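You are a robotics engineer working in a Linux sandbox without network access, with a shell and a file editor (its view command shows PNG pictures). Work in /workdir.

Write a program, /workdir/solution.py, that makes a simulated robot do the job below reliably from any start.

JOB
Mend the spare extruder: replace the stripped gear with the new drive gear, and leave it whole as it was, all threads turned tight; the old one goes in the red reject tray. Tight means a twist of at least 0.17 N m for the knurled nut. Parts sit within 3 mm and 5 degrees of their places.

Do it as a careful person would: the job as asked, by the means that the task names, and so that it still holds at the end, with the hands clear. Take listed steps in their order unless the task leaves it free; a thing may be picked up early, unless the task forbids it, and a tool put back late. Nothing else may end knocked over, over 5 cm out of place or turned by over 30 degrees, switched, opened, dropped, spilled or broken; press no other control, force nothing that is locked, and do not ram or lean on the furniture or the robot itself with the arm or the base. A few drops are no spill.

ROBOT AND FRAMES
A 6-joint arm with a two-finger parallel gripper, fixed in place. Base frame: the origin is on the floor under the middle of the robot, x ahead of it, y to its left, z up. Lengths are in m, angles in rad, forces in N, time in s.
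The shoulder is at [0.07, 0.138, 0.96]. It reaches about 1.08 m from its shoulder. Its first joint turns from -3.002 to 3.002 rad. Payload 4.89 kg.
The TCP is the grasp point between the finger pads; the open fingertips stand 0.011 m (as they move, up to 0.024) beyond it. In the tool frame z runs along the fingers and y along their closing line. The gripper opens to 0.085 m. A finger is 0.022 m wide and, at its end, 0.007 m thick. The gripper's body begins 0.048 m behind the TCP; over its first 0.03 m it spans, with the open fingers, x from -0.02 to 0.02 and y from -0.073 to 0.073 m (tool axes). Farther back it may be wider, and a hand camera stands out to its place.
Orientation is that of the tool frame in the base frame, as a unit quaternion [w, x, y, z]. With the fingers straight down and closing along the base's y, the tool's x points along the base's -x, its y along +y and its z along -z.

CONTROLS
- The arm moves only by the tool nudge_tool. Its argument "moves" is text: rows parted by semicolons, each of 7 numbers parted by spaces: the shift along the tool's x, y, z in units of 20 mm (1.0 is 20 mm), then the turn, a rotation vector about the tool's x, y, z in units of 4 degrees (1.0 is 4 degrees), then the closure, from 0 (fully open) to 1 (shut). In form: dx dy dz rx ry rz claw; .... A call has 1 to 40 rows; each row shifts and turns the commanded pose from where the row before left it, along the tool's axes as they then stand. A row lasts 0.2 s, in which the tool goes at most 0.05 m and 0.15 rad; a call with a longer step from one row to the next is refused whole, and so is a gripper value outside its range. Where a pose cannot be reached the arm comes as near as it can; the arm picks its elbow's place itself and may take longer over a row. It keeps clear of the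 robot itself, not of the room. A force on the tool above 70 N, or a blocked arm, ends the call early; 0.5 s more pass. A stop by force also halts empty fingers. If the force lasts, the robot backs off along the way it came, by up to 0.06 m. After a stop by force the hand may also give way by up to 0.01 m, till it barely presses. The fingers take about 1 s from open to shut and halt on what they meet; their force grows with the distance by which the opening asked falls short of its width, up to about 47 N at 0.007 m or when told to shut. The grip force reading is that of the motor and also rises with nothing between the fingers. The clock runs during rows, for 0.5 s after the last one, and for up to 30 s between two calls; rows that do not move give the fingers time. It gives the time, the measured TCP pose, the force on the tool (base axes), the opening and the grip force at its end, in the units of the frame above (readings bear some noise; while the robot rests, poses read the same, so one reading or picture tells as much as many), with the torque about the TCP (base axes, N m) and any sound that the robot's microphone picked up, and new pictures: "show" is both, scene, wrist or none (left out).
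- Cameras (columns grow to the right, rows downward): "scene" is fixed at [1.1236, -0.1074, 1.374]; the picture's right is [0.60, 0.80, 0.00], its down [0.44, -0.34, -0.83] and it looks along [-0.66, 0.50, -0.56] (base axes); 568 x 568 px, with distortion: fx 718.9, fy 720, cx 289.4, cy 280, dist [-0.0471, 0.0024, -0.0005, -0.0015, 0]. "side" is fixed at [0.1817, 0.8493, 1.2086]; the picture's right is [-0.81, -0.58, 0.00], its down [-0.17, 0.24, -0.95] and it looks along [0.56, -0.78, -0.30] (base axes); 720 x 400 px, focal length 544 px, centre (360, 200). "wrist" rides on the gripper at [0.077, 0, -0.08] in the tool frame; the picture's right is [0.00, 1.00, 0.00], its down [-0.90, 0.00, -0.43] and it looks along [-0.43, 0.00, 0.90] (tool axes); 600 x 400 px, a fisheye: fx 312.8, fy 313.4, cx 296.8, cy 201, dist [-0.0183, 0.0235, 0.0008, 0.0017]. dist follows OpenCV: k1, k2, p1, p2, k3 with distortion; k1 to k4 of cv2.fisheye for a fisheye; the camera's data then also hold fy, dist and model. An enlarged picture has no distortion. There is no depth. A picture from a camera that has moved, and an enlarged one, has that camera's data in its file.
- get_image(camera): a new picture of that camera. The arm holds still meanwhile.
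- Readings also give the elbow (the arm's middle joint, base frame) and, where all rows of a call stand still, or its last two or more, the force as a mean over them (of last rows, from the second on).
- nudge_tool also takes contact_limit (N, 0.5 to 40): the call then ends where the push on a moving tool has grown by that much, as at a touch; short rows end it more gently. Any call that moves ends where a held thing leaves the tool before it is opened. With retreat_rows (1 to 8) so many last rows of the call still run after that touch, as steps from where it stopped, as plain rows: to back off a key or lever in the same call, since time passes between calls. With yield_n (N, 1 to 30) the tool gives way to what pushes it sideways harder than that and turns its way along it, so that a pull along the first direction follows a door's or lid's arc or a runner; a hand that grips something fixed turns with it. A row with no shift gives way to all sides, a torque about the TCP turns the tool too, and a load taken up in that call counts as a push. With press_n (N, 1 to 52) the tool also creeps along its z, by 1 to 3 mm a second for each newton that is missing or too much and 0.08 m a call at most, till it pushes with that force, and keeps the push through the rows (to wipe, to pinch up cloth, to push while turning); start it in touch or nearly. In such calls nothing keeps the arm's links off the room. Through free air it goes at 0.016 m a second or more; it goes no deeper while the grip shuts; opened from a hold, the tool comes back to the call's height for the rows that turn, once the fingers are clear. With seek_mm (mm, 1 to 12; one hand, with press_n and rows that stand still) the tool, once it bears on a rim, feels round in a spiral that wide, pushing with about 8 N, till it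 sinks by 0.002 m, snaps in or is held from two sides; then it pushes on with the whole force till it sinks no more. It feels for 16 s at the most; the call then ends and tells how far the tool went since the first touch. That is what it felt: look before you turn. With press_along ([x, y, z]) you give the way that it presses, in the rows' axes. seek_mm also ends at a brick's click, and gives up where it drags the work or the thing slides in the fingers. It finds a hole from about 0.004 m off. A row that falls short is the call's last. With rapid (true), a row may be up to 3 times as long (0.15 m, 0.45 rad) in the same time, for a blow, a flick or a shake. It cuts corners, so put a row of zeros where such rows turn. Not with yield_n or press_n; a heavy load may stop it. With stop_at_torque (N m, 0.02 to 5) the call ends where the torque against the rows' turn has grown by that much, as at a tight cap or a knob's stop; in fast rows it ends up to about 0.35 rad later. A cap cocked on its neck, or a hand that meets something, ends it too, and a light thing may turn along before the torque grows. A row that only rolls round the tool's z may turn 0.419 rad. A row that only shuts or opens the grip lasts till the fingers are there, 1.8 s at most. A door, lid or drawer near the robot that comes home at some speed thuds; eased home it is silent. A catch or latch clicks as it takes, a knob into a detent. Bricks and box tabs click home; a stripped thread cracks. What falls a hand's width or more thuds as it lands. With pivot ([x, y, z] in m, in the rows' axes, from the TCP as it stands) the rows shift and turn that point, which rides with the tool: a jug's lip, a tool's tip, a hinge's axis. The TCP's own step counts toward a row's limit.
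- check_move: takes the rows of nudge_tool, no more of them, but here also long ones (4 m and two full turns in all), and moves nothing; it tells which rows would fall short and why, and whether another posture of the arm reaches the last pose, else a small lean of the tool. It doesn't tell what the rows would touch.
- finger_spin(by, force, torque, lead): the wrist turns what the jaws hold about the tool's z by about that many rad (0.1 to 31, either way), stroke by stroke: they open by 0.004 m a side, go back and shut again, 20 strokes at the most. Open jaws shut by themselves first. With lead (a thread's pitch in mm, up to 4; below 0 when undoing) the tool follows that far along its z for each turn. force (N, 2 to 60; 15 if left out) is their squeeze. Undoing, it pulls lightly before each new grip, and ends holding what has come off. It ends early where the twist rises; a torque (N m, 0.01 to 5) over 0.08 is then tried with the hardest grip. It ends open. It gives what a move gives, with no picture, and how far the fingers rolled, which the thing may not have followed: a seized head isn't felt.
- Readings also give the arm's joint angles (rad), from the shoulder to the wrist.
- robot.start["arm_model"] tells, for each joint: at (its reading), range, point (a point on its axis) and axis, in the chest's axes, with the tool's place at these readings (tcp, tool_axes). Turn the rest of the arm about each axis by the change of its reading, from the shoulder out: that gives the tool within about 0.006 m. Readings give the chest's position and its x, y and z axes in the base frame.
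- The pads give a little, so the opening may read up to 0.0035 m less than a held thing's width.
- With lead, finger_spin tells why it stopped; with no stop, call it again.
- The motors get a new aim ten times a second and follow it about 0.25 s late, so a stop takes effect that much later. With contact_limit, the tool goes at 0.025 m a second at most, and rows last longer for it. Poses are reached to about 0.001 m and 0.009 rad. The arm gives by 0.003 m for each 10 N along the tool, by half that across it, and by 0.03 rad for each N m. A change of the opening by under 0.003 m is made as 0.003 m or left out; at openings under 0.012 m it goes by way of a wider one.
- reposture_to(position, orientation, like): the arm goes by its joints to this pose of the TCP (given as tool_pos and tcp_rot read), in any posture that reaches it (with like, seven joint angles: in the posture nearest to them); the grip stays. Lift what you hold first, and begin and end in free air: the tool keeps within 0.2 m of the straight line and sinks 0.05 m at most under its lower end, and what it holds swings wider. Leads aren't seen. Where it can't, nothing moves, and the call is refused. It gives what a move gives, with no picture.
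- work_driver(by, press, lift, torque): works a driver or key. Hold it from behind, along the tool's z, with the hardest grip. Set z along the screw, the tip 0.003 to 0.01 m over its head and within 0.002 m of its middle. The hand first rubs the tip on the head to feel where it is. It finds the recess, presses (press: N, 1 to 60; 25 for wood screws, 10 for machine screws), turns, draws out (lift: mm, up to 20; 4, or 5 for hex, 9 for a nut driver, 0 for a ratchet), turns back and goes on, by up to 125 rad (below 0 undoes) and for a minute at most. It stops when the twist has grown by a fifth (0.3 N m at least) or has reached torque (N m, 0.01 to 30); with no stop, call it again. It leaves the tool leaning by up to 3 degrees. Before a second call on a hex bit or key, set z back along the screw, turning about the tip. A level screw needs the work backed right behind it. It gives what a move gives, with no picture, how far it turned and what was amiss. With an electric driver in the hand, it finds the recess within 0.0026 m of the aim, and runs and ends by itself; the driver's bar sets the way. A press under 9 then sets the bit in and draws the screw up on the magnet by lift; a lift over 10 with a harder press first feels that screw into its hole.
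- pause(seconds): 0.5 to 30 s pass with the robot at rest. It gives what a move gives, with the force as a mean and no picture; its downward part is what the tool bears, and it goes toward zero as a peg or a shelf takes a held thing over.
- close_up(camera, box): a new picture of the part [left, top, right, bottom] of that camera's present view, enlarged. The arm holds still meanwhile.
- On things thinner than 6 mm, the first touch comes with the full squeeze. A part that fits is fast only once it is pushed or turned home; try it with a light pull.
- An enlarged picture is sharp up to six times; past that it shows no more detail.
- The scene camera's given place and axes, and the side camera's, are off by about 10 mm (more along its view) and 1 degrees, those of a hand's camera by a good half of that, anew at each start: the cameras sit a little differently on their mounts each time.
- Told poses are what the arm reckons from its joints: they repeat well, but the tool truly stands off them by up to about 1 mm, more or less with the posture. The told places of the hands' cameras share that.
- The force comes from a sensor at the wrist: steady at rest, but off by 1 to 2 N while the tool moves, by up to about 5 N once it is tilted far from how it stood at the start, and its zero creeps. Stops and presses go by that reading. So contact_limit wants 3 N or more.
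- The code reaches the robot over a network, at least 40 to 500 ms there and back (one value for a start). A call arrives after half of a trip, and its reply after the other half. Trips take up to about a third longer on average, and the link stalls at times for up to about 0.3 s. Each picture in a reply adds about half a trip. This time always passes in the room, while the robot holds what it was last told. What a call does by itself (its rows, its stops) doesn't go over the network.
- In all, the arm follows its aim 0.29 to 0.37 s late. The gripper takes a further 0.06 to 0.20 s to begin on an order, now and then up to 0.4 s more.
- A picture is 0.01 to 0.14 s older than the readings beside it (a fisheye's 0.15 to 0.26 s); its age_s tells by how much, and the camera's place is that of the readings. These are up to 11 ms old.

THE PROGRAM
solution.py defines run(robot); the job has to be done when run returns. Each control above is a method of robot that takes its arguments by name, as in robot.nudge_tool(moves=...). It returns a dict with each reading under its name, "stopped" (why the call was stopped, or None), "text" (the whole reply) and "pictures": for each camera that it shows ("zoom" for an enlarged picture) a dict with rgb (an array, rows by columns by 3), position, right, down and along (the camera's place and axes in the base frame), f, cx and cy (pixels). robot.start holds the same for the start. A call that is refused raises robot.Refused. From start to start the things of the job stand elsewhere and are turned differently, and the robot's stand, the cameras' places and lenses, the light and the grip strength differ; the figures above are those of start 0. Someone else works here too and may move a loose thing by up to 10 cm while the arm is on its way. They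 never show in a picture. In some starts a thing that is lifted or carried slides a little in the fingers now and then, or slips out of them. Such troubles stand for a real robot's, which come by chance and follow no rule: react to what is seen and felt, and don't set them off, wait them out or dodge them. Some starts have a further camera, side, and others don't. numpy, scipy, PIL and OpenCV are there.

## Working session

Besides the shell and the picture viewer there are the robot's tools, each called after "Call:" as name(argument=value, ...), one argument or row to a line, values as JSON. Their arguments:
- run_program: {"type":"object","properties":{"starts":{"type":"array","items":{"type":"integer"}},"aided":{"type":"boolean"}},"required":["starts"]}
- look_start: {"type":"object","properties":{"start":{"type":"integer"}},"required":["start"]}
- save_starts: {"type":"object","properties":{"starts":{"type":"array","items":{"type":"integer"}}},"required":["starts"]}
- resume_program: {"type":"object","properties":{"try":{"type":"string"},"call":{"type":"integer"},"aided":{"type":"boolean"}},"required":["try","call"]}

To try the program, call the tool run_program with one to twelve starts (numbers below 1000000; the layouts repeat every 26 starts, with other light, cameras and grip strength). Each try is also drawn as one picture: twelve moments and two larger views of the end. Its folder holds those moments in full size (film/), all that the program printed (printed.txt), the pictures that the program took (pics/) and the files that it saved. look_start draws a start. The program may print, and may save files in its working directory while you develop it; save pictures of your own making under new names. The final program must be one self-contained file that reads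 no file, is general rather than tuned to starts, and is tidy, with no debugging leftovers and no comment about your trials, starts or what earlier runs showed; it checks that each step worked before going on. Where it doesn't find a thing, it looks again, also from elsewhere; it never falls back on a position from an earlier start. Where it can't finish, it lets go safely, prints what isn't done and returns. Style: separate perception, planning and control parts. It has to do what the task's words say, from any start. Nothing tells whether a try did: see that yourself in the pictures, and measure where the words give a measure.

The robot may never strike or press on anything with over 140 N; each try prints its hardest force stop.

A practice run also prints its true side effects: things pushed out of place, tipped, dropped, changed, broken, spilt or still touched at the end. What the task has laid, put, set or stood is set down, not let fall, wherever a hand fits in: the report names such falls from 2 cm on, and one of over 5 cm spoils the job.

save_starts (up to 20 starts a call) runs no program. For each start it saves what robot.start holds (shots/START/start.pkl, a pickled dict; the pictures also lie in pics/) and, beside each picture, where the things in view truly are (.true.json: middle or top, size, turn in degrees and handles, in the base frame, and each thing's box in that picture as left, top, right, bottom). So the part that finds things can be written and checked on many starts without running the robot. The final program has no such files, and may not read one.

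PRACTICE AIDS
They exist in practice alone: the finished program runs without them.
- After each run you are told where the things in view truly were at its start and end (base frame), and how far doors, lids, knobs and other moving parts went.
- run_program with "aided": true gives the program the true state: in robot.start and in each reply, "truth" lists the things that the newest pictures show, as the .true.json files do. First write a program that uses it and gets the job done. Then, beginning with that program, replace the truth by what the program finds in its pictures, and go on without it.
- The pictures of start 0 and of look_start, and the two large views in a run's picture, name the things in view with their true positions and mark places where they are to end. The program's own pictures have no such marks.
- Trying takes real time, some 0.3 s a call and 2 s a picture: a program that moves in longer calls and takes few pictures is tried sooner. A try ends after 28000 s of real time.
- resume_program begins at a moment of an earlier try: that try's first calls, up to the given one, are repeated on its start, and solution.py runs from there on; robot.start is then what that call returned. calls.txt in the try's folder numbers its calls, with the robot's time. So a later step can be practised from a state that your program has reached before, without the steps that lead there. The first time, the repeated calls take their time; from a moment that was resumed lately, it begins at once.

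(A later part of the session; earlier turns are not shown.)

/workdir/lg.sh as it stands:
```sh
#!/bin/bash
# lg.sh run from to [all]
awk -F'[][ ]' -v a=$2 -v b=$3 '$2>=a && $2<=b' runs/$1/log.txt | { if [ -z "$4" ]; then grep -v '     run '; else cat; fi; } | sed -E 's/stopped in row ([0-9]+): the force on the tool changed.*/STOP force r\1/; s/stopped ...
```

Call:
run_program(
  starts=[65,66,76,71,69,73,77,61,62,59,64,52],
  aided=true,
)

```text
start 65: the program ran to its end; ended at 1082 s after 490 calls; force stops 0; side effects: none; picture: runs/028_start65/film.png
truly, at the start (base frame, m): spare extruder middle [0.796, 0.16, 0.868], turned -48.0 degrees; motor pinion middle [0.774, 0.189, 0.889], turned -30.0 degrees; new drive gear middle [0.592, 0.306, 0.837], turned 77.0 degrees; gear cover middle [0.798, 0.162, 0.91], turned -48.0 degrees; knurled nut middle [0.758, 0.207, 0.916], turned -48.0 degrees; knurled nut middle [0.839, 0.118, 0.916], turned -48.0 degrees; stripped gear middle [0.799, 0.162, 0.89], turned -48.0 degrees; red reject tray top [0.851, 0.325, 0.824], turned 112.0 degrees; parts board middle [0.597, 0.396, 0.829], turned -48.0 degrees
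truly, at the end (base frame, m): spare extruder middle [0.803, 0.154, 0.868], turned -37.0 degrees; motor pinion middle [0.776, 0.179, 0.889], turned -21.0 degrees; new drive gear middle [0.805, 0.157, 0.89], turned 86.0 degrees; gear cover middle [0.805, 0.157, 0.91], turned -37.0 degrees; knurled nut middle [0.757, 0.194, 0.916], turned 1.0 degrees; knurled nut middle [0.852, 0.121, 0.916], turned 84.0 degrees; stripped gear middle [0.851, 0.324, 0.834], turned -47.0 degrees; red reject tray top [0.851, 0.325, 0.824], turned 111.0 degrees; lamp head middle [1.134, 0.13, 0.977], turned to -0.0 degrees (shut 0.0, open 60.0); red reject tray middle [0.851, 0.325, 0.832], turned 111.0 degrees; lamp plug middle [1.049, 0.377, 0.867], turned -45.0 degrees; lamp neck middle [1.223, 0.049, 0.986], turned to -0.1 degrees (shut 0.0, open 50.0); printer plug middle [0.967, 0.458, 0.867], turned -45.0 degrees
truly, parts that move: lamp head turns from 0 (shut) to 60 (open) degrees: -0 at the start, -0 to -0 on the way, -0 at the end; spray bottle trigger turns from 0 (shut) to 20 (open) degrees: -0 at the start, -0 to -0 on the way, -0 at the end; lamp neck turns from 0 (shut) to 50 (open) degrees: -0.1 at the start, -0.1 to -0.1 on the way, -0.1 at the end; lamp switch turns from -12 (shut) to 12 (open) degrees: -12 at the start, -12 to -12 on the way, -12 at the end
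[325] While trying to fit and tighten the second knurled nut: the fingers closed to 0 mm instead of 24 mm
[415] While trying to fit and tighten the second knurled nut: the second knurled nut was not found
[490] The extruder is mended.

start 66: the program ran to its end; ended at 890 s after 345 calls; force stops 0; side effects: none; picture: runs/028_start66/film.png
truly, at the start (base frame, m): spare extruder middle [0.869, 0.147, 0.868], turned -22.0 degrees; motor pinion middle [0.837, 0.163, 0.889], turned -4.0 degrees; new drive gear middle [0.926, 0.303, 0.83], turned 156.0 degrees; gear cover middle [0.87, 0.15, 0.91], turned -22.0 degrees; knurled nut middle [0.814, 0.172, 0.916], turned -22.0 degrees; knurled nut middle [0.926, 0.128, 0.916], turned -22.0 degrees; stripped gear middle [0.87, 0.15, 0.89], turned -22.0 degrees; red reject tray top [0.689, 0.254, 0.824], turned -47.0 degrees
truly, at the end (base frame, m): spare extruder middle [0.869, 0.146, 0.868], turned -22.0 degrees; motor pinion middle [0.837, 0.163, 0.889], turned 0.0 degrees; new drive gear middle [0.87, 0.15, 0.89], turned 156.0 degrees; gear cover middle [0.87, 0.149, 0.91], turned 158.0 degrees; knurled nut middle [0.815, 0.172, 0.916], turned -170.0 degrees; knurled nut middle [0.926, 0.127, 0.916], turned -156.0 degrees; stripped gear middle [0.687, 0.254, 0.834], turned -21.0 degrees; red reject tray top [0.689, 0.254, 0.824], turned -47.0 degrees; lamp head middle [1.169, 0.095, 0.977], turned to -0.0 degrees (shut 0.0, open 60.0); red reject tray middle [0.689, 0.254, 0.832], turned -47.0 degrees; lamp plug middle [1.084, 0.342, 0.867], turned -45.0 degrees; printer plug middle [1.003, 0.423, 0.867], turned -45.0 degrees; lamp neck middle [1.258, 0.014, 0.986], turned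 to -0.1 degrees (shut 0.0, open 50.0); parts board middle [0.739, 0.421, 0.829], turned -45.0 degrees; dryer plug middle [0.921, 0.505, 0.867], turned -45.0 degrees
truly, parts that move: lamp head turns from 0 (shut) to 60 (open) degrees: -0 at the start, -0 to -0 on the way, -0 at the end; spray bottle trigger turns from 0 (shut) to 20 (open) degrees: -0 at the start, -0 to -0 on the way, -0 at the end; lamp neck turns from 0 (shut) to 50 (open) degrees: -0.1 at the start, -0.1 to -0.1 on the way, -0.1 at the end
[345] The extruder is mended.

start 76: the program ran to its end; ended at 857 s after 386 calls; force stops 0; side effects: none; picture: runs/028_start76/film.png
truly, at the start (base frame, m): spare extruder middle [0.914, 0.204, 0.868], turned -11.0 degrees; motor pinion middle [0.879, 0.214, 0.889], turned 7.0 degrees; new drive gear middle [0.869, 0.41, 0.83], turned -107.0 degrees; gear cover middle [0.914, 0.207, 0.91], turned -11.0 degrees; knurled nut middle [0.855, 0.218, 0.916], turned -11.0 degrees; knurled nut middle [0.973, 0.196, 0.916], turned -11.0 degrees; stripped gear middle [0.914, 0.207, 0.89], turned -11.0 degrees; red reject tray top [0.675, 0.286, 0.824], turned -45.0 degrees; red reject tray middle [0.675, 0.286, 0.832], turned -45.0 degrees
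truly, at the end (base frame, m): spare extruder middle [0.9, 0.202, 0.868], turned -10.0 degrees; motor pinion middle [0.865, 0.212, 0.889], turned 8.0 degrees; new drive gear middle [0.901, 0.205, 0.89], turned -107.0 degrees; gear cover middle [0.9, 0.205, 0.91], turned -11.0 degrees; knurled nut middle [0.841, 0.216, 0.916], turned -175.0 degrees; knurled nut middle [0.959, 0.195, 0.916], turned -133.0 degrees; stripped gear middle [0.675, 0.286, 0.834], turned -10.0 degrees; red reject tray top [0.675, 0.286, 0.824], turned -45.0 degrees; parts board middle [0.785, 0.369, 0.829], turned -43.0 degrees; printer plug middle [1.038, 0.387, 0.867], turned -45.0 degrees; red reject tray middle [0.675, 0.286, 0.832], turned -45.0 degrees; lamp plug middle [1.119, 0.306, 0.867], turned -45.0 degrees; dryer plug middle [0.957, 0.469, 0.867], turned -45.0 degrees; spray bottle trigger middle [0.773, 0.56, 1.0], turned to -0.0 degrees (shut 0.0, open 20.0); lamp head middle [1.205, 0.06, 0.977], turned to -0.0 degrees (shut 0.0, open 60.0); alcohol spray bottle middle [0.799, 0.544, 0.932], turned -31.0 degrees
truly, parts that move: lamp head turns from 0 (shut) to 60 (open) degrees: -0 at the start, -0 to -0 on the way, -0 at the end; lamp neck turns from 0 (shut) to 50 (open) degrees: -0.1 at the start, -0.1 to -0.1 on the way, -0.1 at the end; spray bottle trigger turns from 0 (shut) to 20 (open) degrees: -0 at the start, -0 to -0 on the way, -0 at the end
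[364] While trying to slide the extruder back to its place: the extruder does not slide back
[374] While trying to slide the extruder back to its place: the extruder does not slide back
[383] While trying to slide the extruder back to its place: the extruder does not slide back
[386] Not done: slide the extruder back to its place

start 71: the program ran to its end; ended at 418 s after 178 calls; force stops 0; side effects: ex cover on the floor; picture: runs/028_start71/film.png
truly, at the start (base frame, m): spare extruder middle [0.925, 0.164, 0.868], turned -62.0 degrees; motor pinion middle [0.911, 0.198, 0.889], turned -44.0 degrees; new drive gear middle [0.703, 0.49, 0.835], turned 35.0 degrees; gear cover middle [0.928, 0.166, 0.91], turned -62.0 degrees; knurled nut middle [0.899, 0.219, 0.916], turned -62.0 degrees; knurled nut middle [0.956, 0.113, 0.916], turned -62.0 degrees; stripped gear middle [0.928, 0.166, 0.89], turned -62.0 degrees; red reject tray top [0.727, 0.309, 0.824], turned -37.0 degrees
truly, at the end (base frame, m): spare extruder middle [0.895, 0.167, 0.868], turned -62.0 degrees; motor pinion middle [0.882, 0.201, 0.889], turned -44.0 degrees; new drive gear middle [0.703, 0.49, 0.835], turned 35.0 degrees; gear cover middle [1.039, -0.223, 0.008], turned 150.0 degrees; knurled nut middle [0.857, 0.305, 0.827], turned -72.0 degrees; knurled nut middle [0.812, 0.259, 0.827], turned -61.0 degrees; stripped gear middle [0.899, 0.169, 0.89], turned -61.0 degrees; red reject tray top [0.727, 0.309, 0.824], turned -37.0 degrees; red reject tray middle [0.727, 0.309, 0.832], turned -37.0 degrees; lamp head middle [1.205, 0.131, 0.977], turned to -0.0 degrees (shut 0.0, open 60.0); lamp plug middle [1.119, 0.377, 0.867], turned -45.0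 degrees; printer plug middle [1.038, 0.459, 0.867], turned -45.0 degrees; dryer plug middle [0.957, 0.54, 0.867], turned -45.0 degrees
truly, parts that move: lamp head turns from 0 (shut) to 60 (open) degrees: -0 at the start, -0 to -0 on the way, -0 at the end; lamp neck turns from 0 (shut) to 50 (open) degrees: -0.1 at the start, -0.1 to -0.1 on the way, -0.1 at the end; spray bottle trigger turns from 0 (shut) to 20 (open) degrees: -0 at the start, -0 to -0 on the way, -0 at the end; lamp switch turns from -12 (shut) to 12 (open) degrees: -12 at the start, -12 to -12 on the way, -12 at the end
[163] While trying to take off the gear cover: no way to put the gear cover down
[165] While trying to take off the gear cover: no way to put the gear cover down
[167] While trying to take off the gear cover: no way to put the gear cover down
[169] While letting go: no way to put the gear cover down
[171] While letting go: no way to put the gear cover down
[178] Not done: take off the gear cover; put the stripped gear in the reject tray; fit the new drive gear; fit the gear cover; fit and tighten the first knu

start 69: the program ran to its end; ended at 391 s after 159 calls; force stops 0; side effects: none; picture: runs/028_start69/film.png
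truly, at the start (base frame, m): spare extruder middle [0.835, 0.132, 0.868], turned -38.0 degrees; motor pinion middle [0.809, 0.157, 0.889], turned -20.0 degrees; new drive gear middle [0.884, 0.256, 0.83], turned 149.0 degrees; gear cover middle [0.837, 0.135, 0.91], turned -38.0 degrees; knurled nut middle [0.79, 0.172, 0.916], turned -38.0 degrees; knurled nut middle [0.885, 0.098, 0.916], turned -38.0 degrees; stripped gear middle [0.837, 0.135, 0.89], turned -38.0 degrees; red reject tray top [0.675, 0.287, 0.824], turned -45.0 degrees
truly, at the end (base frame, m): spare extruder middle [0.835, 0.132, 0.868], turned -38.0 degrees; motor pinion middle [0.809, 0.157, 0.889], turned -20.0 degrees; new drive gear middle [0.884, 0.256, 0.83], turned 149.0 degrees; gear cover middle [0.837, 0.135, 0.91], turned -38.0 degrees; knurled nut middle [0.815, 0.273, 0.827], turned -36.0 degrees; knurled nut middle [0.919, 0.003, 0.827], turned -36.0 degrees; stripped gear middle [0.837, 0.135, 0.89], turned -38.0 degrees; red reject tray top [0.675, 0.287, 0.824], turned -45.0 degrees; red reject tray middle [0.675, 0.287, 0.832], turned -45.0 degrees; parts board middle [0.774, 0.386, 0.829], turned -45.0 degrees; printer plug middle [1.038, 0.388, 0.867], turned -45.0 degrees; lamp head middle [1.205, 0.06, 0.977], turned to -0.0 degrees (shut 0.0, open 60.0); lamp plug middle [1.119, 0.307, 0.867], turned -45.0 degrees; dryer plug middle [0.957, 0.469, 0.867], turned -45.0 degrees; spray bottle trigger middle [0.773, 0.561, 1.0], turned to -0.0 degrees (shut 0.0, open 20.0)
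truly, parts that move: spray bottle trigger turns from 0 (shut) to 20 (open) degrees: -0 at the start, -0 to -0 on the way, -0 at the end; lamp head turns from 0 (shut) to 60 (open) degrees: -0 at the start, -0 to -0 on the way, -0 at the end
[144] While trying to take off the gear cover: no way to put the gear cover down
[146] While trying to take off the gear cover: no way to put the gear cover down
[148] While trying to take off the gear cover: no way to put the gear cover down
[150] While letting go: no way to put the gear cover down
[152] While letting go: no way to put the gear cover down
[159] Not done: take off the gear cover; put the stripped gear in the reject tray; fit the new drive gear; fit the gear cover; fit and tighten the first knu

start 73: the program ran to its end; ended at 837 s after 337 calls; force stops 0; side effects: none; picture: runs/028_start73/film.png
truly, at the start (base frame, m): spare extruder middle [0.735, 0.275, 0.868], turned -51.0 degrees; motor pinion middle [0.715, 0.305, 0.889], turned -33.0 degrees; new drive gear middle [0.721, 0.536, 0.839], turned -144.0 degrees; gear cover middle [0.737, 0.277, 0.91], turned -51.0 degrees; knurled nut middle [0.7, 0.324, 0.916], turned -51.0 degrees; knurled nut middle [0.775, 0.23, 0.916], turned -51.0 degrees; stripped gear middle [0.737, 0.277, 0.89], turned -51.0 degrees; red reject tray top [0.569, 0.393, 0.824], turned -45.0 degrees
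truly, at the end (base frame, m): spare extruder middle [0.734, 0.274, 0.868], turned -51.0 degrees; motor pinion middle [0.714, 0.304, 0.889], turned -38.0 degrees; new drive gear middle [0.737, 0.276, 0.89], turned -144.0 degrees; gear cover middle [0.737, 0.276, 0.91], turned -51.0 degrees; knurled nut middle [0.699, 0.323, 0.916], turned -25.0 degrees; knurled nut middle [0.774, 0.23, 0.916], turned 174.0 degrees; stripped gear middle [0.57, 0.393, 0.834], turned -51.0 degrees; red reject tray top [0.569, 0.393, 0.824], turned -45.0 degrees; lamp head middle [1.098, 0.166, 0.977], turned to -0.0 degrees (shut 0.0, open 60.0); lamp plug middle [1.013, 0.413, 0.867], turned -45.0 degrees; printer plug middle [0.932, 0.494, 0.867], turned -45.0 degrees; red reject tray middle [0.569, 0.393, 0.832], turned -45.0 degrees; parts board middle [0.723, 0.494, 0.829], turned -43.0 degrees; dryer plug middle [0.85, 0.575, 0.867], turned -45.0 degrees
truly, parts that move: lamp head turns from 0 (shut) to 60 (open) degrees: -0 at the start, -0 to -0 on the way, -0 at the end; spray bottle trigger turns from 0 (shut) to 20 (open) degrees: -0 at the start, -0 to -0 on the way, -0 at the end
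[337] The extruder is mended.

start 77: the program ran to its end; ended at 779 s after 349 calls; force stops 0; side effects: none; picture: runs/028_start77/film.png
truly, at the start (base frame, m): spare extruder middle [0.741, 0.453, 0.868], turned -17.0 degrees; motor pinion middle [0.708, 0.466, 0.889], turned 1.0 degrees; new drive gear middle [0.527, 0.511, 0.83], turned 139.0 degrees; gear cover middle [0.742, 0.456, 0.91], turned -17.0 degrees; knurled nut middle [0.685, 0.473, 0.916], turned -17.0 degrees; knurled nut middle [0.8, 0.438, 0.916], turned -17.0 degrees; stripped gear middle [0.742, 0.456, 0.89], turned -17.0 degrees; red reject tray top [0.428, 0.605, 0.824], turned -45.0 degrees; red reject tray middle [0.428, 0.605, 0.832], turned -45.0 degrees; parts board middle [0.527, 0.704, 0.829], turned -45.0 degrees; spray bottle trigger middle [0.525, 0.879, 1.0], turned to -0.0 degrees (shut 0.0, open 20.0)
truly, at the end (base frame, m): spare extruder middle [0.741, 0.453, 0.868], turned -17.0 degrees; motor pinion middle [0.708, 0.466, 0.889], turned -6.0 degrees; new drive gear middle [0.742, 0.456, 0.89], turned 139.0 degrees; gear cover middle [0.742, 0.456, 0.91], turned -17.0 degrees; knurled nut middle [0.685, 0.474, 0.916], turned 23.0 degrees; knurled nut middle [0.8, 0.438, 0.916], turned -160.0 degrees; stripped gear middle [0.429, 0.6, 0.834], turned -16.0 degrees; red reject tray top [0.428, 0.605, 0.824], turned -45.0 degrees; lamp head middle [0.977, 0.363, 0.965], turned to -2.1 degrees (shut 0.0, open 60.0); lamp plug middle [0.872, 0.625, 0.867], turned -45.0 degrees; printer plug middle [0.79, 0.706, 0.867], turned -45.0 degrees; masking tape middle [1.025, 0.743, 1.112], turned -45.0 degrees; desk lamp middle [1.078, 0.299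, 0.882], turned -43.0 degrees; dryer plug middle [0.709, 0.787, 0.867], turned -45.0 degrees
truly, parts that move: spray bottle trigger turns from 0 (shut) to 20 (open) degrees: -0 at the start, -0 to -0 on the way, -0 at the end; lamp head turns from 0 (shut) to 60 (open) degrees: -0 at the start, -2.1 to -0 on the way, -2.1 at the end; lamp neck turns from 0 (shut) to 50 (open) degrees: -0.1 at the start, -0.1 to -0.1 on the way, -0.1 at the end; lamp switch turns from -12 (shut) to 12 (open) degrees: -12 at the start, -12 to -12 on the way, -12 at the end
[349] The extruder is mended.

start 61: the program ran to its end; ended at 773 s after 345 calls; force stops 0; side effects: none; picture: runs/028_start61/film.png
truly, at the start (base frame, m): spare extruder middle [0.741, 0.209, 0.868], turned -47.0 degrees; motor pinion middle [0.719, 0.238, 0.889], turned -29.0 degrees; new drive gear middle [0.813, 0.407, 0.839], turned 114.0 degrees; gear cover middle [0.743, 0.212, 0.91], turned -47.0 degrees; knurled nut middle [0.703, 0.256, 0.916], turned -47.0 degrees; knurled nut middle [0.784, 0.168, 0.916], turned -47.0 degrees; stripped gear middle [0.743, 0.212, 0.89], turned -47.0 degrees; red reject tray top [0.569, 0.322, 0.824], turned -45.0 degrees; red reject tray middle [0.569, 0.322, 0.832], turned -45.0 degrees
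truly, at the end (base frame, m): spare extruder middle [0.74, 0.209, 0.868], turned -48.0 degrees; motor pinion middle [0.719, 0.238, 0.889], turned -29.0 degrees; new drive gear middle [0.743, 0.211, 0.89], turned 117.0 degrees; gear cover middle [0.744, 0.211, 0.91], turned -47.0 degrees; knurled nut middle [0.703, 0.255, 0.916], turned 159.0 degrees; knurled nut middle [0.783, 0.167, 0.916], turned -176.0 degrees; stripped gear middle [0.569, 0.322, 0.834], turned -47.0 degrees; red reject tray top [0.569, 0.322, 0.824], turned -45.0 degrees; lamp head middle [1.099, 0.095, 0.977], turned to -0.0 degrees (shut 0.0, open 60.0); lamp plug middle [1.013, 0.342, 0.867], turned -45.0 degrees; printer plug middle [0.932, 0.423, 0.867], turned -45.0 degrees; parts board middle [0.76, 0.415, 0.829], turned -37.0 degrees; red reject tray middle [0.569, 0.322, 0.832], turned -45.0 degrees; dryer plug middle [0.85, 0.505, 0.867], turned -45.0 degrees; lamp neck middle [1.187, 0.014, 0.986], turned to -0.1 degrees (shut 0.0, open 50.0)
truly, parts that move: lamp head turns from 0 (shut) to 60 (open) degrees: -0 at the start, -0 to -0 on the way, -0 at the end; spray bottle trigger turns from 0 (shut) to 20 (open) degrees: -0 at the start, -0 to -0 on the way, -0 at the end; lamp neck turns from 0 (shut) to 50 (open) degrees: -0.1 at the start, -0.1 to -0.1 on the way, -0.1 at the end
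[345] The extruder is mended.

start 62: the program ran to its end; ended at 942 s after 373 calls; force stops 0; side effects: none; picture: runs/028_start62/film.png
truly, at the start (base frame, m): spare extruder middle [0.871, 0.299, 0.868], turned -46.0 degrees; motor pinion middle [0.849, 0.328, 0.889], turned -28.0 degrees; new drive gear middle [0.998, 0.346, 0.83], turned 143.0 degrees; gear cover middle [0.874, 0.302, 0.91], turned -46.0 degrees; knurled nut middle [0.832, 0.345, 0.916], turned -46.0 degrees; knurled nut middle [0.915, 0.259, 0.916], turned -46.0 degrees; stripped gear middle [0.874, 0.302, 0.89], turned -46.0 degrees; red reject tray top [0.711, 0.392, 0.824], turned -45.0 degrees; red reject tray middle [0.711, 0.392, 0.832], turned -45.0 degrees
truly, at the end (base frame, m): spare extruder middle [0.871, 0.298, 0.868], turned -45.0 degrees; motor pinion middle [0.848, 0.326, 0.889], turned -27.0 degrees; new drive gear middle [0.873, 0.3, 0.89], turned 149.0 degrees; gear cover middle [0.874, 0.3, 0.91], turned -45.0 degrees; knurled nut middle [0.831, 0.343, 0.916], turned -179.0 degrees; knurled nut middle [0.916, 0.258, 0.916], turned -156.0 degrees; stripped gear middle [0.711, 0.393, 0.834], turned -46.0 degrees; red reject tray top [0.711, 0.392, 0.824], turned -45.0 degrees; red reject tray middle [0.711, 0.392, 0.832], turned -45.0 degrees; parts board middle [0.81, 0.491, 0.829], turned -45.0 degrees; printer plug middle [1.073, 0.494, 0.867], turned -45.0 degrees; spray bottle trigger middle [0.808, 0.666, 1.0], turned to -0.0 degrees (shut 0.0, open 20.0); dryer plug middle [0.992, 0.575, 0.867], turned -45.0 degrees; lamp plug middle [1.155, 0.412, 0.867], turned -45.0 degrees; alcohol spray bottle middle [0.834, 0.651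, 0.932], turned -31.0 degrees; lamp head middle [1.24, 0.166, 0.977], turned to -0.0 degrees (shut 0.0, open 60.0)
truly, parts that move: lamp head turns from 0 (shut) to 60 (open) degrees: -0 at the start, -0 to -0 on the way, -0 at the end; spray bottle trigger turns from 0 (shut) to 20 (open) degrees: -0 at the start, -0 to -0 on the way, -0 at the end
[373] The extruder is mended.

start 59: the program ran to its end; ended at 950 s after 410 calls; force stops 0; side effects: none; picture: runs/028_start59/film.png
truly, at the start (base frame, m): spare extruder middle [0.925, 0.097, 0.868], turned -15.0 degrees; motor pinion middle [0.891, 0.11, 0.889], turned 3.0 degrees; new drive gear middle [0.811, 0.211, 0.831], turned -140.0 degrees; gear cover middle [0.926, 0.1, 0.91], turned -15.0 degrees; knurled nut middle [0.868, 0.116, 0.916], turned -15.0 degrees; knurled nut middle [0.984, 0.085, 0.916], turned -15.0 degrees; stripped gear middle [0.926, 0.1, 0.89], turned -15.0 degrees; red reject tray top [0.64, 0.251, 0.824], turned -45.0 degrees
truly, at the end (base frame, m): spare extruder middle [0.904, 0.096, 0.868], turned -15.0 degrees; motor pinion middle [0.871, 0.108, 0.889], turned 3.0 degrees; new drive gear middle [0.906, 0.099, 0.89], turned -139.0 degrees; gear cover middle [0.905, 0.099, 0.91], turned -15.0 degrees; knurled nut middle [0.847, 0.115, 0.916], turned -160.0 degrees; knurled nut middle [0.963, 0.084, 0.916], turned -143.0 degrees; stripped gear middle [0.639, 0.251, 0.834], turned -15.0 degrees; red reject tray top [0.64, 0.251, 0.824], turned -45.0 degrees; lamp head middle [1.169, 0.024, 0.977], turned to -0.0 degrees (shut 0.0, open 60.0); lamp plug middle [1.084, 0.271, 0.867], turned -45.0 degrees; printer plug middle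 [1.003, 0.352, 0.867], turned -45.0 degrees; red reject tray middle [0.64, 0.251, 0.832], turned -45.0 degrees; parts board middle [0.739, 0.35, 0.829], turned -45.0 degrees; dryer plug middle [0.921, 0.433, 0.867], turned -45.0 degrees; lamp neck middle [1.258, -0.057, 0.986], turned to -0.1 degrees (shut 0.0, open 50.0)
truly, parts that move: lamp head turns from 0 (shut) to 60 (open) degrees: -0 at the start, -0 to -0 on the way, -0 at the end; lamp neck turns from 0 (shut) to 50 (open) degrees: -0.1 at the start, -0.1 to -0.1 on the way, -0.1 at the end; spray bottle trigger turns from 0 (shut) to 20 (open) degrees: -0 at the start, -0 to -0 on the way, -0 at the end
[386] While trying to slide the extruder back to its place: the extruder does not slide back
[397] While trying to slide the extruder back to its place: the extruder does not slide back
[407] While trying to slide the extruder back to its place: the extruder does not slide back
[410] Not done: slide the extruder back to its place

start 64: the program ran to its end; ended at 426 s after 170 calls; force stops 0; side effects: none; picture: runs/028_start64/film.png
truly, at the start (base frame, m): spare extruder middle [0.917, 0.149, 0.868], turned -43.0 degrees; motor pinion middle [0.893, 0.175, 0.889], turned -25.0 degrees; new drive gear middle [0.834, 0.281, 0.83], turned 18.0 degrees; gear cover middle [0.92, 0.151, 0.91], turned -43.0 degrees; knurled nut middle [0.876, 0.192, 0.916], turned -43.0 degrees; knurled nut middle [0.964, 0.11, 0.916], turned -43.0 degrees; stripped gear middle [0.92, 0.151, 0.89], turned -43.0 degrees; red reject tray top [0.675, 0.357, 0.824], turned -45.0 degrees
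truly, at the end (base frame, m): spare extruder middle [0.884, 0.143, 0.868], turned -42.0 degrees; motor pinion middle [0.86, 0.17, 0.889], turned -24.0 degrees; new drive gear middle [0.834, 0.281, 0.83], turned 18.0 degrees; gear cover middle [0.887, 0.146, 0.91], turned -42.0 degrees; knurled nut middle [0.758, 0.278, 0.827], turned -42.0 degrees; knurled nut middle [0.848, 0.368, 0.827], turned -40.0 degrees; stripped gear middle [0.887, 0.146, 0.89], turned -42.0 degrees; red reject tray top [0.675, 0.357, 0.824], turned -45.0 degrees; lamp head middle [1.205, 0.131, 0.977], turned to -0.0 degrees (shut 0.0, open 60.0); red reject tray middle [0.675, 0.357, 0.832], turned -45.0 degrees; lamp plug middle [1.119, 0.377, 0.867], turned -45.0 degrees; printer plug middle [1.038, 0.459, 0.867], turned -45.0 degrees; parts board middle [0.774, 0.456, 0.829], turned -45.0 degrees
truly, parts that move: lamp head turns from 0 (shut) to 60 (open) degrees: -0 at the start, -0 to -0 on the way, -0 at the end; lamp neck turns from 0 (shut) to 50 (open) degrees: -0.1 at the start, -0.1 to -0.1 on the way, -0.1 at the end; spray bottle trigger turns from 0 (shut) to 20 (open) degrees: -0 at the start, -0 to -0 on the way, -0 at the end
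[155] While trying to take off the gear cover: no way to put the gear cover down
[157] While trying to take off the gear cover: no way to put the gear cover down
[159] While trying to take off the gear cover: no way to put the gear cover down
[161] While letting go: no way to put the gear cover down
[163] While letting go: no way to put the gear cover down
[170] Not done: take off the gear cover; put the stripped gear in the reject tray; fit the new drive gear; fit the gear cover; fit and tighten the first knu

start 52: the program ran to its end; ended at 778 s after 344 calls; force stops 0; side effects: none; picture: runs/028_start52/film.png
truly, at the start (base frame, m): spare extruder middle [0.771, 0.255, 0.868], turned -110.0 degrees; motor pinion middle [0.786, 0.287, 0.889], turned -92.0 degrees; new drive gear middle [0.64, 0.49, 0.839], turned -1.0 degrees; gear cover middle [0.774, 0.253, 0.91], turned -110.0 degrees; knurled nut middle [0.795, 0.31, 0.916], turned -110.0 degrees; knurled nut middle [0.754, 0.197, 0.916], turned -110.0 degrees; stripped gear middle [0.774, 0.253, 0.89], turned -110.0 degrees; red reject tray top [0.604, 0.357, 0.824], turned -45.0 degrees
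truly, at the end (base frame, m): spare extruder middle [0.77, 0.255, 0.868], turned -110.0 degrees; motor pinion middle [0.786, 0.287, 0.889], turned -91.0 degrees; new drive gear middle [0.773, 0.253, 0.89], turned -2.0 degrees; gear cover middle [0.774, 0.254, 0.91], turned -110.0 degrees; knurled nut middle [0.794, 0.31, 0.916], turned -74.0 degrees; knurled nut middle [0.753, 0.197, 0.916], turned -74.0 degrees; stripped gear middle [0.605, 0.357, 0.834], turned -109.0 degrees; red reject tray top [0.604, 0.357, 0.824], turned -45.0 degrees; printer plug middle [0.967, 0.459, 0.867], turned -45.0 degrees; dryer plug middle [0.886, 0.54, 0.867], turned -45.0 degrees; red reject tray middle [0.604, 0.357, 0.832], turned -45.0 degrees; parts board middle [0.687, 0.475, 0.829], turned -38.0 degrees; lamp plug middle [1.048, 0.377, 0.867], turned -45.0 degrees; spray bottle trigger middle [0.702, 0.631, 1.0], turned to -0.0 degrees (shut 0.0, open 20.0); alcohol spray bottle middle [0.728, 0.615, 0.932], turned -31.0 degrees; lamp head middle [1.134, 0.131, 0.977], turned to -0.0 degrees (shut 0.0, open 60.0)
truly, parts that move: lamp head turns from 0 (shut) to 60 (open) degrees: -0 at the start, -0 to -0 on the way, -0 at the end; spray bottle trigger turns from 0 (shut) to 20 (open) degrees: -0 at the start, -0 to -0 on the way, -0 at the end; lamp neck turns from 0 (shut) to 50 (open) degrees: -0.1 at the start, -0.1 to -0.1 on the way, -0.1 at the end
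[344] The extruder is mended.
```

```bash
cd /workdir; ./lg.sh 028_start71 150 178 all | cut -c1-190; echo; ./lg.sh 028_start69 135 146 | cut -c1-190;  echo; ./lg.sh 028_start64 145 156 | cut -c1-190
```

```text
[150 365.9] run 6 {'cl': 5} 365.9 [0.8119, 0.2577, 0.8555] e [ 0.4 -0.7 0.7] yaw 118.0 F [0.1, -0.6, 0.0] Tz 0.0 w 0.0241 44.6 
[151 368.4] run 17 {'cl': 4} 368.4 [0.8121, 0.2579, 0.8499] e [ 0.6 -0.5 11.1] yaw 118.0 F [0.8, -1.1, 0.2] Tz 0.0 w 0.0241 44.8 STOP force r10
[151 368.4] laid second nut height -0.9 
[152 370.1] run 3 370.1 [0.8121, 0.2579, 0.8499] e [ 0.6 -0.5 0. ] yaw 118.0 F [0.1, -1.1, 0.3] Tz 0.0 w 0.0347 0.1 
[153 372.0] run 6 372.0 [0.812, 0.2568, 0.8799] e [ 0.5 -1. 0. ] yaw 118.0 F [0.0, -0.2, -0.1] Tz -0.02 w 0.0347 0.1 
[154 372.0] confirm second nut [-0.3 -0. 0. ] 0.80 true-seen [ 0.2 -0.8 1.4] tilt 0 yaw -61.0
[154 372.0] == take off the gear cover 
[155 374.5] run 1 374.5 [0.812, 0.2568, 0.8798] e [ 0.5 -1. -0.1] yaw 118.0 F [0.1, 0.2, 0.0] Tz -0.02 w 0.0376 0.1 
[156 376.7] run 7 376.7 [0.8773, 0.1909, 0.9521] e [-0.9 0.8 -0.2] yaw 117.6 F [-0.1, -0.4, -0.3] Tz -0.03 w 0.0376 0.0 
[157 379.0] run 8 {'cl': 12.0} 379.0 [0.8983, 0.17, 0.9568] e [-0.8 1. 0.5] yaw 117.6 F [-0.4, 0.3, -0.3] Tz -0.01 w 0.0376 0.0 
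[158 380.3] run 3 380.3 [0.8997, 0.169, 0.9559] e [ 0.6 0. -0.4] yaw 117.6 F [0.1, 0.0, 0.0] Tz -0.02 w 0.0376 0.1 
[159 380.3] confirm gear cover [-0.3 0.2 0. ] 0.73 true-seen [-0.8 -0.2 0.2] tilt 0 yaw -62.0
[159 380.3] grasp gear cover w 0.028 cost 0.00 lean 0 yaw 118 
[160 382.7] run 8 {'cl': 8} 382.7 [0.8998, 0.169, 0.9263] e [ 1. -0.2 0. ] yaw 117.6 F [0.5, -1.0, 0.4] Tz 0.01 w 0.0376 0.1 
[161 384.4] run 2 384.4 [0.8994, 0.1689, 0.9261] e [ 0.6 -0.3 -0.2] yaw 117.7 F [-1.5, -1.6, 0.4] Tz 0.05 w 0.0281 44.6 
[162 386.5] run 7 {'cl': 12} 386.5 [0.8993, 0.1691, 0.9533] e [ 0.5 -0.1 -0.2] yaw 117.6 F [0.2, -0.8, -0.9] Tz -0.02 w 0.0281 44.5 
[163 386.5] in hand: firm [ 0.68 -0.47 0. ] 0.48 slid [ 0.73 -0.24 2.15] tip -0.1 0.69 
[163 386.5] hold gear cover 0.69 true-seen [-0.6 0.9 0.1] tilt 0 yaw -62.0
[163 386.5] PRINT While trying to take off the gear cover: no way to put the gear cover down 
[164 389.0] run 7 {'cl': 15} 389.0 [0.8991, 0.1691, 0.983] e [ 0.3 -0.1 -0.5] yaw 117.6 F [-0.5, -0.5, -0.4] Tz -0.01 w 0.0281 45.1 
[165 389.0] in hand: firm [-0.18 -0.17 -0. ] 0.70 slid [-0.21 -0.18 0.14] tip -0.1 0.70 
[165 389.0] hold gear cover 0.70 true-seen [-0.4 0.7 0.4] tilt 0 yaw -62.0
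[165 389.0] PRINT While trying to take off the gear cover: no way to put the gear cover down 
[166 391.3] run 6 {'cl': 15} 391.3 [0.8995, 0.1692, 1.0131] e [ 0.7 0. -0.4] yaw 117.6 F [0.2, -0.8, -0.4] Tz -0.03 w 0.0281 45.0 
[167 391.3] in hand: firm [-0.15 0.22 0. ] 0.70 slid [-0.15 0.15 0.1 ] tip -0.1 0.70 
[167 391.3] hold gear cover 0.70 true-seen [-0.5 0.6 0.3] tilt 0 yaw -62.0
[167 391.3] PRINT While trying to take off the gear cover: no way to put the gear cover down 
[168 393.8] run 7 {'cl': 15} 393.8 [0.8952, 0.1683, 1.0431] e [ 0.4 -0.1 -0.4] yaw 117.6 F [0.2, -0.4, -0.4] Tz -0.02 w 0.0281 44.0 
[169 393.8] in hand: firm [ 0.09 -0.08 -0. ] 0.69 slid [-0.18 -0.12 0.53] tip -0.2 0.70 
[169 393.8] hold gear cover 0.69 true-seen [-0.3 0.5 0.3] tilt 0 yaw -62.0
[169 393.8] PRINT While letting go: no way to put the gear cover down 
[170 396.4] run 7 {'cl': 15} 396.4 [0.8827, 0.1654, 1.0725] e [ 0.5 -0.4 -1. ] yaw 117.6 F [-0.8, -1.2, -1.0] Tz -0.02 w 0.0281 44.7 
[171 396.4] in hand: firm [-0.31 0.22 -0. ] 0.67 slid [-0.24 0.17 -0.29] tip -0.1 0.68 
[171 396.4] hold gear cover 0.67 true-seen [-0.5 0.3 0.9] tilt 0 yaw -62.0
[171 396.4] PRINT While letting go: no way to put the gear cover down 
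[172 405.5] run 40 {'cl': 4} 405.5 [0.8827, 0.1655, 0.9531] e [ 0.5 -0.3 79.6] yaw 117.6 F [0.1, 0.0, -0.7] Tz -0.01 w 0.0281 44.4 
[173 407.3] run 27 {'cl': 4} 407.3 [0.8829, 0.1656, 0.9434] e [ 0.7 -0.2 69.9] yaw 117.6 F [0.5, -0.6, 0.7] Tz -0.02 w 0.0281 44.4 STOP force r6
[174 409.0] run 3 409.0 [0.8829, 0.1657, 0.9434] e [ 0.7 -0.1 0. ] yaw 117.6 F [0.4, -0.5, 0.5] Tz 0.0 w 0.0383 0.1 
[175 410.9] HEARD ['heard: thud'] 
[175 410.9] run 6 410.9 [0.8824, 0.1656, 0.9731] e [ 0.2 -0.2 -0.3] yaw 117.6 F [0.4, -0.3, -0.3] Tz -0.02 w 0.0383 0.0 
[176 414.2] run 13 414.2 [0.8721, 0.1634, 1.0685] e [-0.5 -0.4 -1.2] yaw 29.8 F [0.3, -0.7, -0.6] Tz -0.02 w 0.0383 0.0 
[177 416.7] run 9 {'cl': 12.0} 416.7 [0.8695, 0.163, 1.0992] e [-0.1 -0.3 -0.3] yaw 2.5 F [-0.2, -0.7, -0.4] Tz -0.01 w 0.0383 0.1 
[178 418.0] run 3 418.0 [0.8692, 0.163, 1.0996] e [-0.4 -0.3 0.1] yaw 1.9 F [0.9, 0.1, -0.5] Tz -0.01 w 0.0383 0.1 
[178 418.0] PRINT Not done: take off the gear cover; put the stripped gear in the reject tray; fit the new drive gear; fit the gear cover; fit and tighten the first nut; fit and tighten the 

[136 340.8] confirm second nut [0. 0.1 0. ] 0.82 true-seen [ 0.7 -1.7 2. ] tilt 0 yaw -36.0
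[136 340.8] == take off the gear cover 
[140 348.3] confirm gear cover [-0. -0.2 0. ] 0.77 true-seen [-0.1 0. 0.2] tilt 0 yaw -38.0
[140 348.3] grasp gear cover w 0.028 cost 0.00 lean 0 yaw 142 
[144 355.2] in hand: firm [-0.05 0.09 -0. ] 0.73 slid [-0.17 0.07 0.45] tip -0.1 0.74 
[144 355.2] hold gear cover 0.73 true-seen [ 0.2 -0.6 -0. ] tilt 0 yaw -38.0
[144 355.2] PRINT While trying to take off the gear cover: no way to put the gear cover down 
[146 358.1] in hand: firm [-0.35 -0.06 -0. ] 0.73 slid [-0.18 -0.05 -0.39] tip -0.1 0.74 
[146 358.1] hold gear cover 0.73 true-seen [ 0.5 -0.8 1.5] tilt 0 yaw -38.0
[146 358.1] PRINT While trying to take off the gear cover: no way to put the gear cover down 

[146 372.7] confirm second nut [ 0. -0.6 0. ] 0.81 true-seen [ 0.3 -0.4 1.5] tilt 0 yaw -40.0
[146 372.7] == take off the gear cover 
[151 382.1] confirm gear cover [-0. -0.2 0. ] 0.75 true-seen [-0.4 0.4 0.1] tilt 0 yaw -42.0
[151 382.1] grasp gear cover w 0.028 cost 0.00 lean 0 yaw 138 
[155 389.3] in hand: firm [0.26 0.2 0. ] 0.74 slid [0.16 0.21 0.17] tip -0.0 0.74 
[155 389.3] hold gear cover 0.74 true-seen [0.2 0.1 0.2] tilt 0 yaw -42.0
[155 389.3] PRINT While trying to take off the gear cover: no way to put the gear cover down 
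```

```bash
cd /workdir; ./lg.sh 028_start76 352 375 all | cut -c1-170; ./lg.sh 028_start76 50 75 all | grep -A14 "bring the" | cut -c1-170
```

```text
[352 803.8] run 3 803.8 [0.914, 0.1892, 0.9726] e [-0.1 -0.8 0.6] yaw -86.2 F [-0.1, -0.1, 0.1] Tz 0.01 w 0.0851 0.0 
[353 803.8] roll 0 tilt 2 0.68 105 
[353 803.8] roll 180 tilt 178 0.48 73 
[353 803.8] find second nut [0.914 0.19 0.917] [0.914 0.1898 0.9084] tilt 2.0 0.68 true-seen [0.1 0.2 0.6] tilt 0 yaw -134.0
[354 803.8] confirm extruder [ 0.1 -1.8 0. ] 0.66 true-seen [-0.6 -2.2 0.3] tilt 0 yaw -11.0
[354 803.8] offset [ 0.3 1.1 -0.2] 2.0 
[354 803.8] == slide the extruder back to its place 
[355 806.1] run 1 806.1 [0.9138, 0.1897, 0.9723] e [-0.3 -0.3 0.3] yaw -86.2 F [0.5, -0.3, 0.1] Tz 0.01 w 0.0425 0.0 
[356 807.8] run 5 807.8 [0.8826, 0.1956, 0.9614] e [0.1 0.3 0.1] yaw -46.7 F [0.8, -0.3, 0.2] Tz 0.02 w 0.0425 0.1 
[357 810.2] run 8 {'cl': 12.0} 810.2 [0.8548, 0.2002, 0.9511] e [ 0.2 -0. -0.4] yaw -11.3 F [0.8, -0.3, 0.4] Tz 0.02 w 0.0425 0.1 
[358 811.5] run 3 811.5 [0.8548, 0.2003, 0.9521] e [0.2 0.1 0.6] yaw -10.7 F [0.6, -0.2, -0.2] Tz 0.01 w 0.0425 0.0 
[359 811.5] confirm extruder [-0.2 1.1 0. ] 0.74 true-seen [-0.4 -3.3 0.3] tilt 0 yaw -11.0
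[360 814.1] run 8 {'cl': 8} 814.1 [0.8543, 0.2011, 0.9213] e [-0.1 -0.2 -0.2] yaw -10.7 F [0.7, 0.1, 0.2] Tz 0.02 w 0.0425 0.0 
[361 815.8] run 2 815.8 [0.8544, 0.2012, 0.9215] e [ 0. -0.1 0. ] yaw -10.8 F [0.7, 0.8, 0.7] Tz 0.03 w 0.0279 46.6 
[362 817.1] run 13 {'cl': 25} 817.1 [0.8604, 0.2018, 0.9215] e [-55.6 -4.7 0. ] yaw -10.8 F [9.2, 1.4, -0.5] Tz 0.01 w 0.0279 46.9 STOP force r3
[363 819.8] run 8 819.8 [0.8581, 0.2016, 0.9519] e [-2.3 -0.2 0.4] yaw -10.8 F [0.6, -0.3, -0.7] Tz 0.0 w 0.042 0.0 
[364 819.8] confirm extruder [-0.1 -0.1 0. ] 0.73 true-seen [-0.3 -3.7 0.3] tilt 0 yaw -11.0
[364 819.8] PRINT While trying to slide the extruder back to its place: the extruder does not slide back 
[365 821.8] run 5 821.8 [0.858, 0.2016, 0.9519] e [-2.4 -0.2 0.4] yaw -10.8 F [0.7, -0.2, -0.8] Tz 0.0 w 0.042 0.0 
[366 823.9] run 7 {'cl': 15} 823.9 [0.8581, 0.2016, 0.9817] e [-2.3 -0.2 0.2] yaw -10.8 F [0.5, 0.0, -0.9] Tz 0.01 w 0.042 0.0 
[367 824.8] run 1 824.8 [0.8581, 0.2016, 0.9816] e [-0. -0. 0.2] yaw -10.8 F [0.5, 0.0, -0.7] Tz 0.01 w 0.042 0.1 
[368 827.1] run 8 {'cl': 12.0} 827.1 [0.8598, 0.2016, 0.9516] e [-0.5 -0.1 0.1] yaw -10.8 F [0.1, 0.2, -0.3] Tz 0.02 w 0.042 0.1 
[369 827.1] confirm extruder [0.1 0.3 0. ] 0.73 true-seen [-0.4 -4. 0.3] tilt 0 yaw -11.0
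[370 829.7] run 8 {'cl': 8} 829.7 [0.8598, 0.2015, 0.9207] e [-0.6 -0.5 -0.8] yaw -10.8 F [0.1, -0.2, 0.1] Tz 0.03 w 0.042 0.0 
[371 831.5] run 2 831.5 [0.8599, 0.2018, 0.9206] e [-0.5 -0.2 -0.9] yaw -10.9 F [0.5, 1.5, 0.0] Tz -0.01 w 0.0279 47.2 
[372 832.7] run 12 {'cl': 25} 832.7 [0.8649, 0.2021, 0.9204] e [-51. -4.6 -1.1] yaw -10.9 F [9.6, 1.6, 0.1] Tz 0.02 w 0.0279 46.6 STOP force r3
[373 835.5] run 8 835.5 [0.8624, 0.2014, 0.9508] e [-2.5 -0.7 -0.7] yaw -10.9 F [0.5, 0.3, -0.5] Tz 0.01 w 0.042 0.1 
[374 835.5] confirm extruder [ 0.1 -0. 0. ] 0.73 true-seen [ 0. -3.1 0.3] tilt 0 yaw -11.0
[374 835.5] PRINT While trying to slide the extruder back to its place: the extruder does not slide back 
[375 837.4] run 5 837.4 [0.8624, 0.2014, 0.9507] e [-2.5 -0.7 -0.8] yaw -10.9 F [0.4, 0.5, -0.4] Tz 0.01 w 0.042 0.0 
[58 93.6] == bring the extruder within reach 
[58 93.6] slide [-0.05987997 -0.00379336 0. ] 
[59 95.9] run 1 95.9 [0.8685, 0.4029, 0.8913] e [ 0.3 0.2 -0.4] yaw 29.8 F [0.1, -0.3, -0.2] Tz 0.0 w 0.0425 0.1 
[60 98.5] run 9 98.5 [0.9141, 0.2064, 0.9673] e [ 0. -0.6 0.8] yaw -10.7 F [0.2, -0.3, 0.5] Tz 0.01 w 0.0425 0.1 
[61 100.4] run 6 {'cl': 12.0} 100.4 [0.9139, 0.2068, 0.9525] e [-0.2 -0.2 1. ] yaw -10.6 F [-0.1, -0.1, 0.4] Tz 0.01 w 0.0425 0.2 
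[62 101.8] run 3 101.8 [0.9141, 0.2068, 0.9514] e [ 0. -0.2 -0.1] yaw -10.6 F [-0.1, -0.2, 0.6] Tz 0.0 w 0.0425 0.1 
[63 101.8] confirm extruder [0.2 0.2 0. ] 0.74 true-seen [-0.3 -3.2 0.3] tilt 0 yaw -11.0
[64 104.3] run 8 {'cl': 8} 104.3 [0.9136, 0.2066, 0.9205] e [-0.7 -0.6 -1. ] yaw -10.6 F [0.1, -0.3, 0.6] Tz 0.01 w 0.0425 0.1 
[65 106.0] run 2 106.0 [0.9137, 0.2074, 0.9206] e [-0.6 0.2 -0.9] yaw -10.3 F [0.2, -0.4, 1.7] Tz -0.02 w 0.0279 47.2 
[66 109.3] run 13 {'cl': 25} 109.3 [0.8547, 0.2022, 0.9206] e [ 2.3 -1.1 -0.9] yaw -10.2 F [9.5, 0.7, -0.2] Tz 0.07 w 0.0279 47.0 
[67 112.0] run 8 112.0 [0.8547, 0.2011, 0.951] e [ 0. -1.1 -0.5] yaw -10.2 F [0.0, -0.4, -0.5] Tz -0.01 w 0.042 0.0 
[68 112.0] confirm extruder [ 0.4 -0.2 0. ] 0.74 true-seen [-0.1 -3. 0.3] tilt 0 yaw -10.0
[68 112.0] slide None 
[68 112.0] == take off the first nut 
[69 113.4] run 1 113.4 [0.8547, 0.2011, 0.951] e [ 0. -1.1 -0.5] yaw -10.2 F [0.1, -0.4, -0.4] Tz 0.0 w 0.0308 0.2 
```

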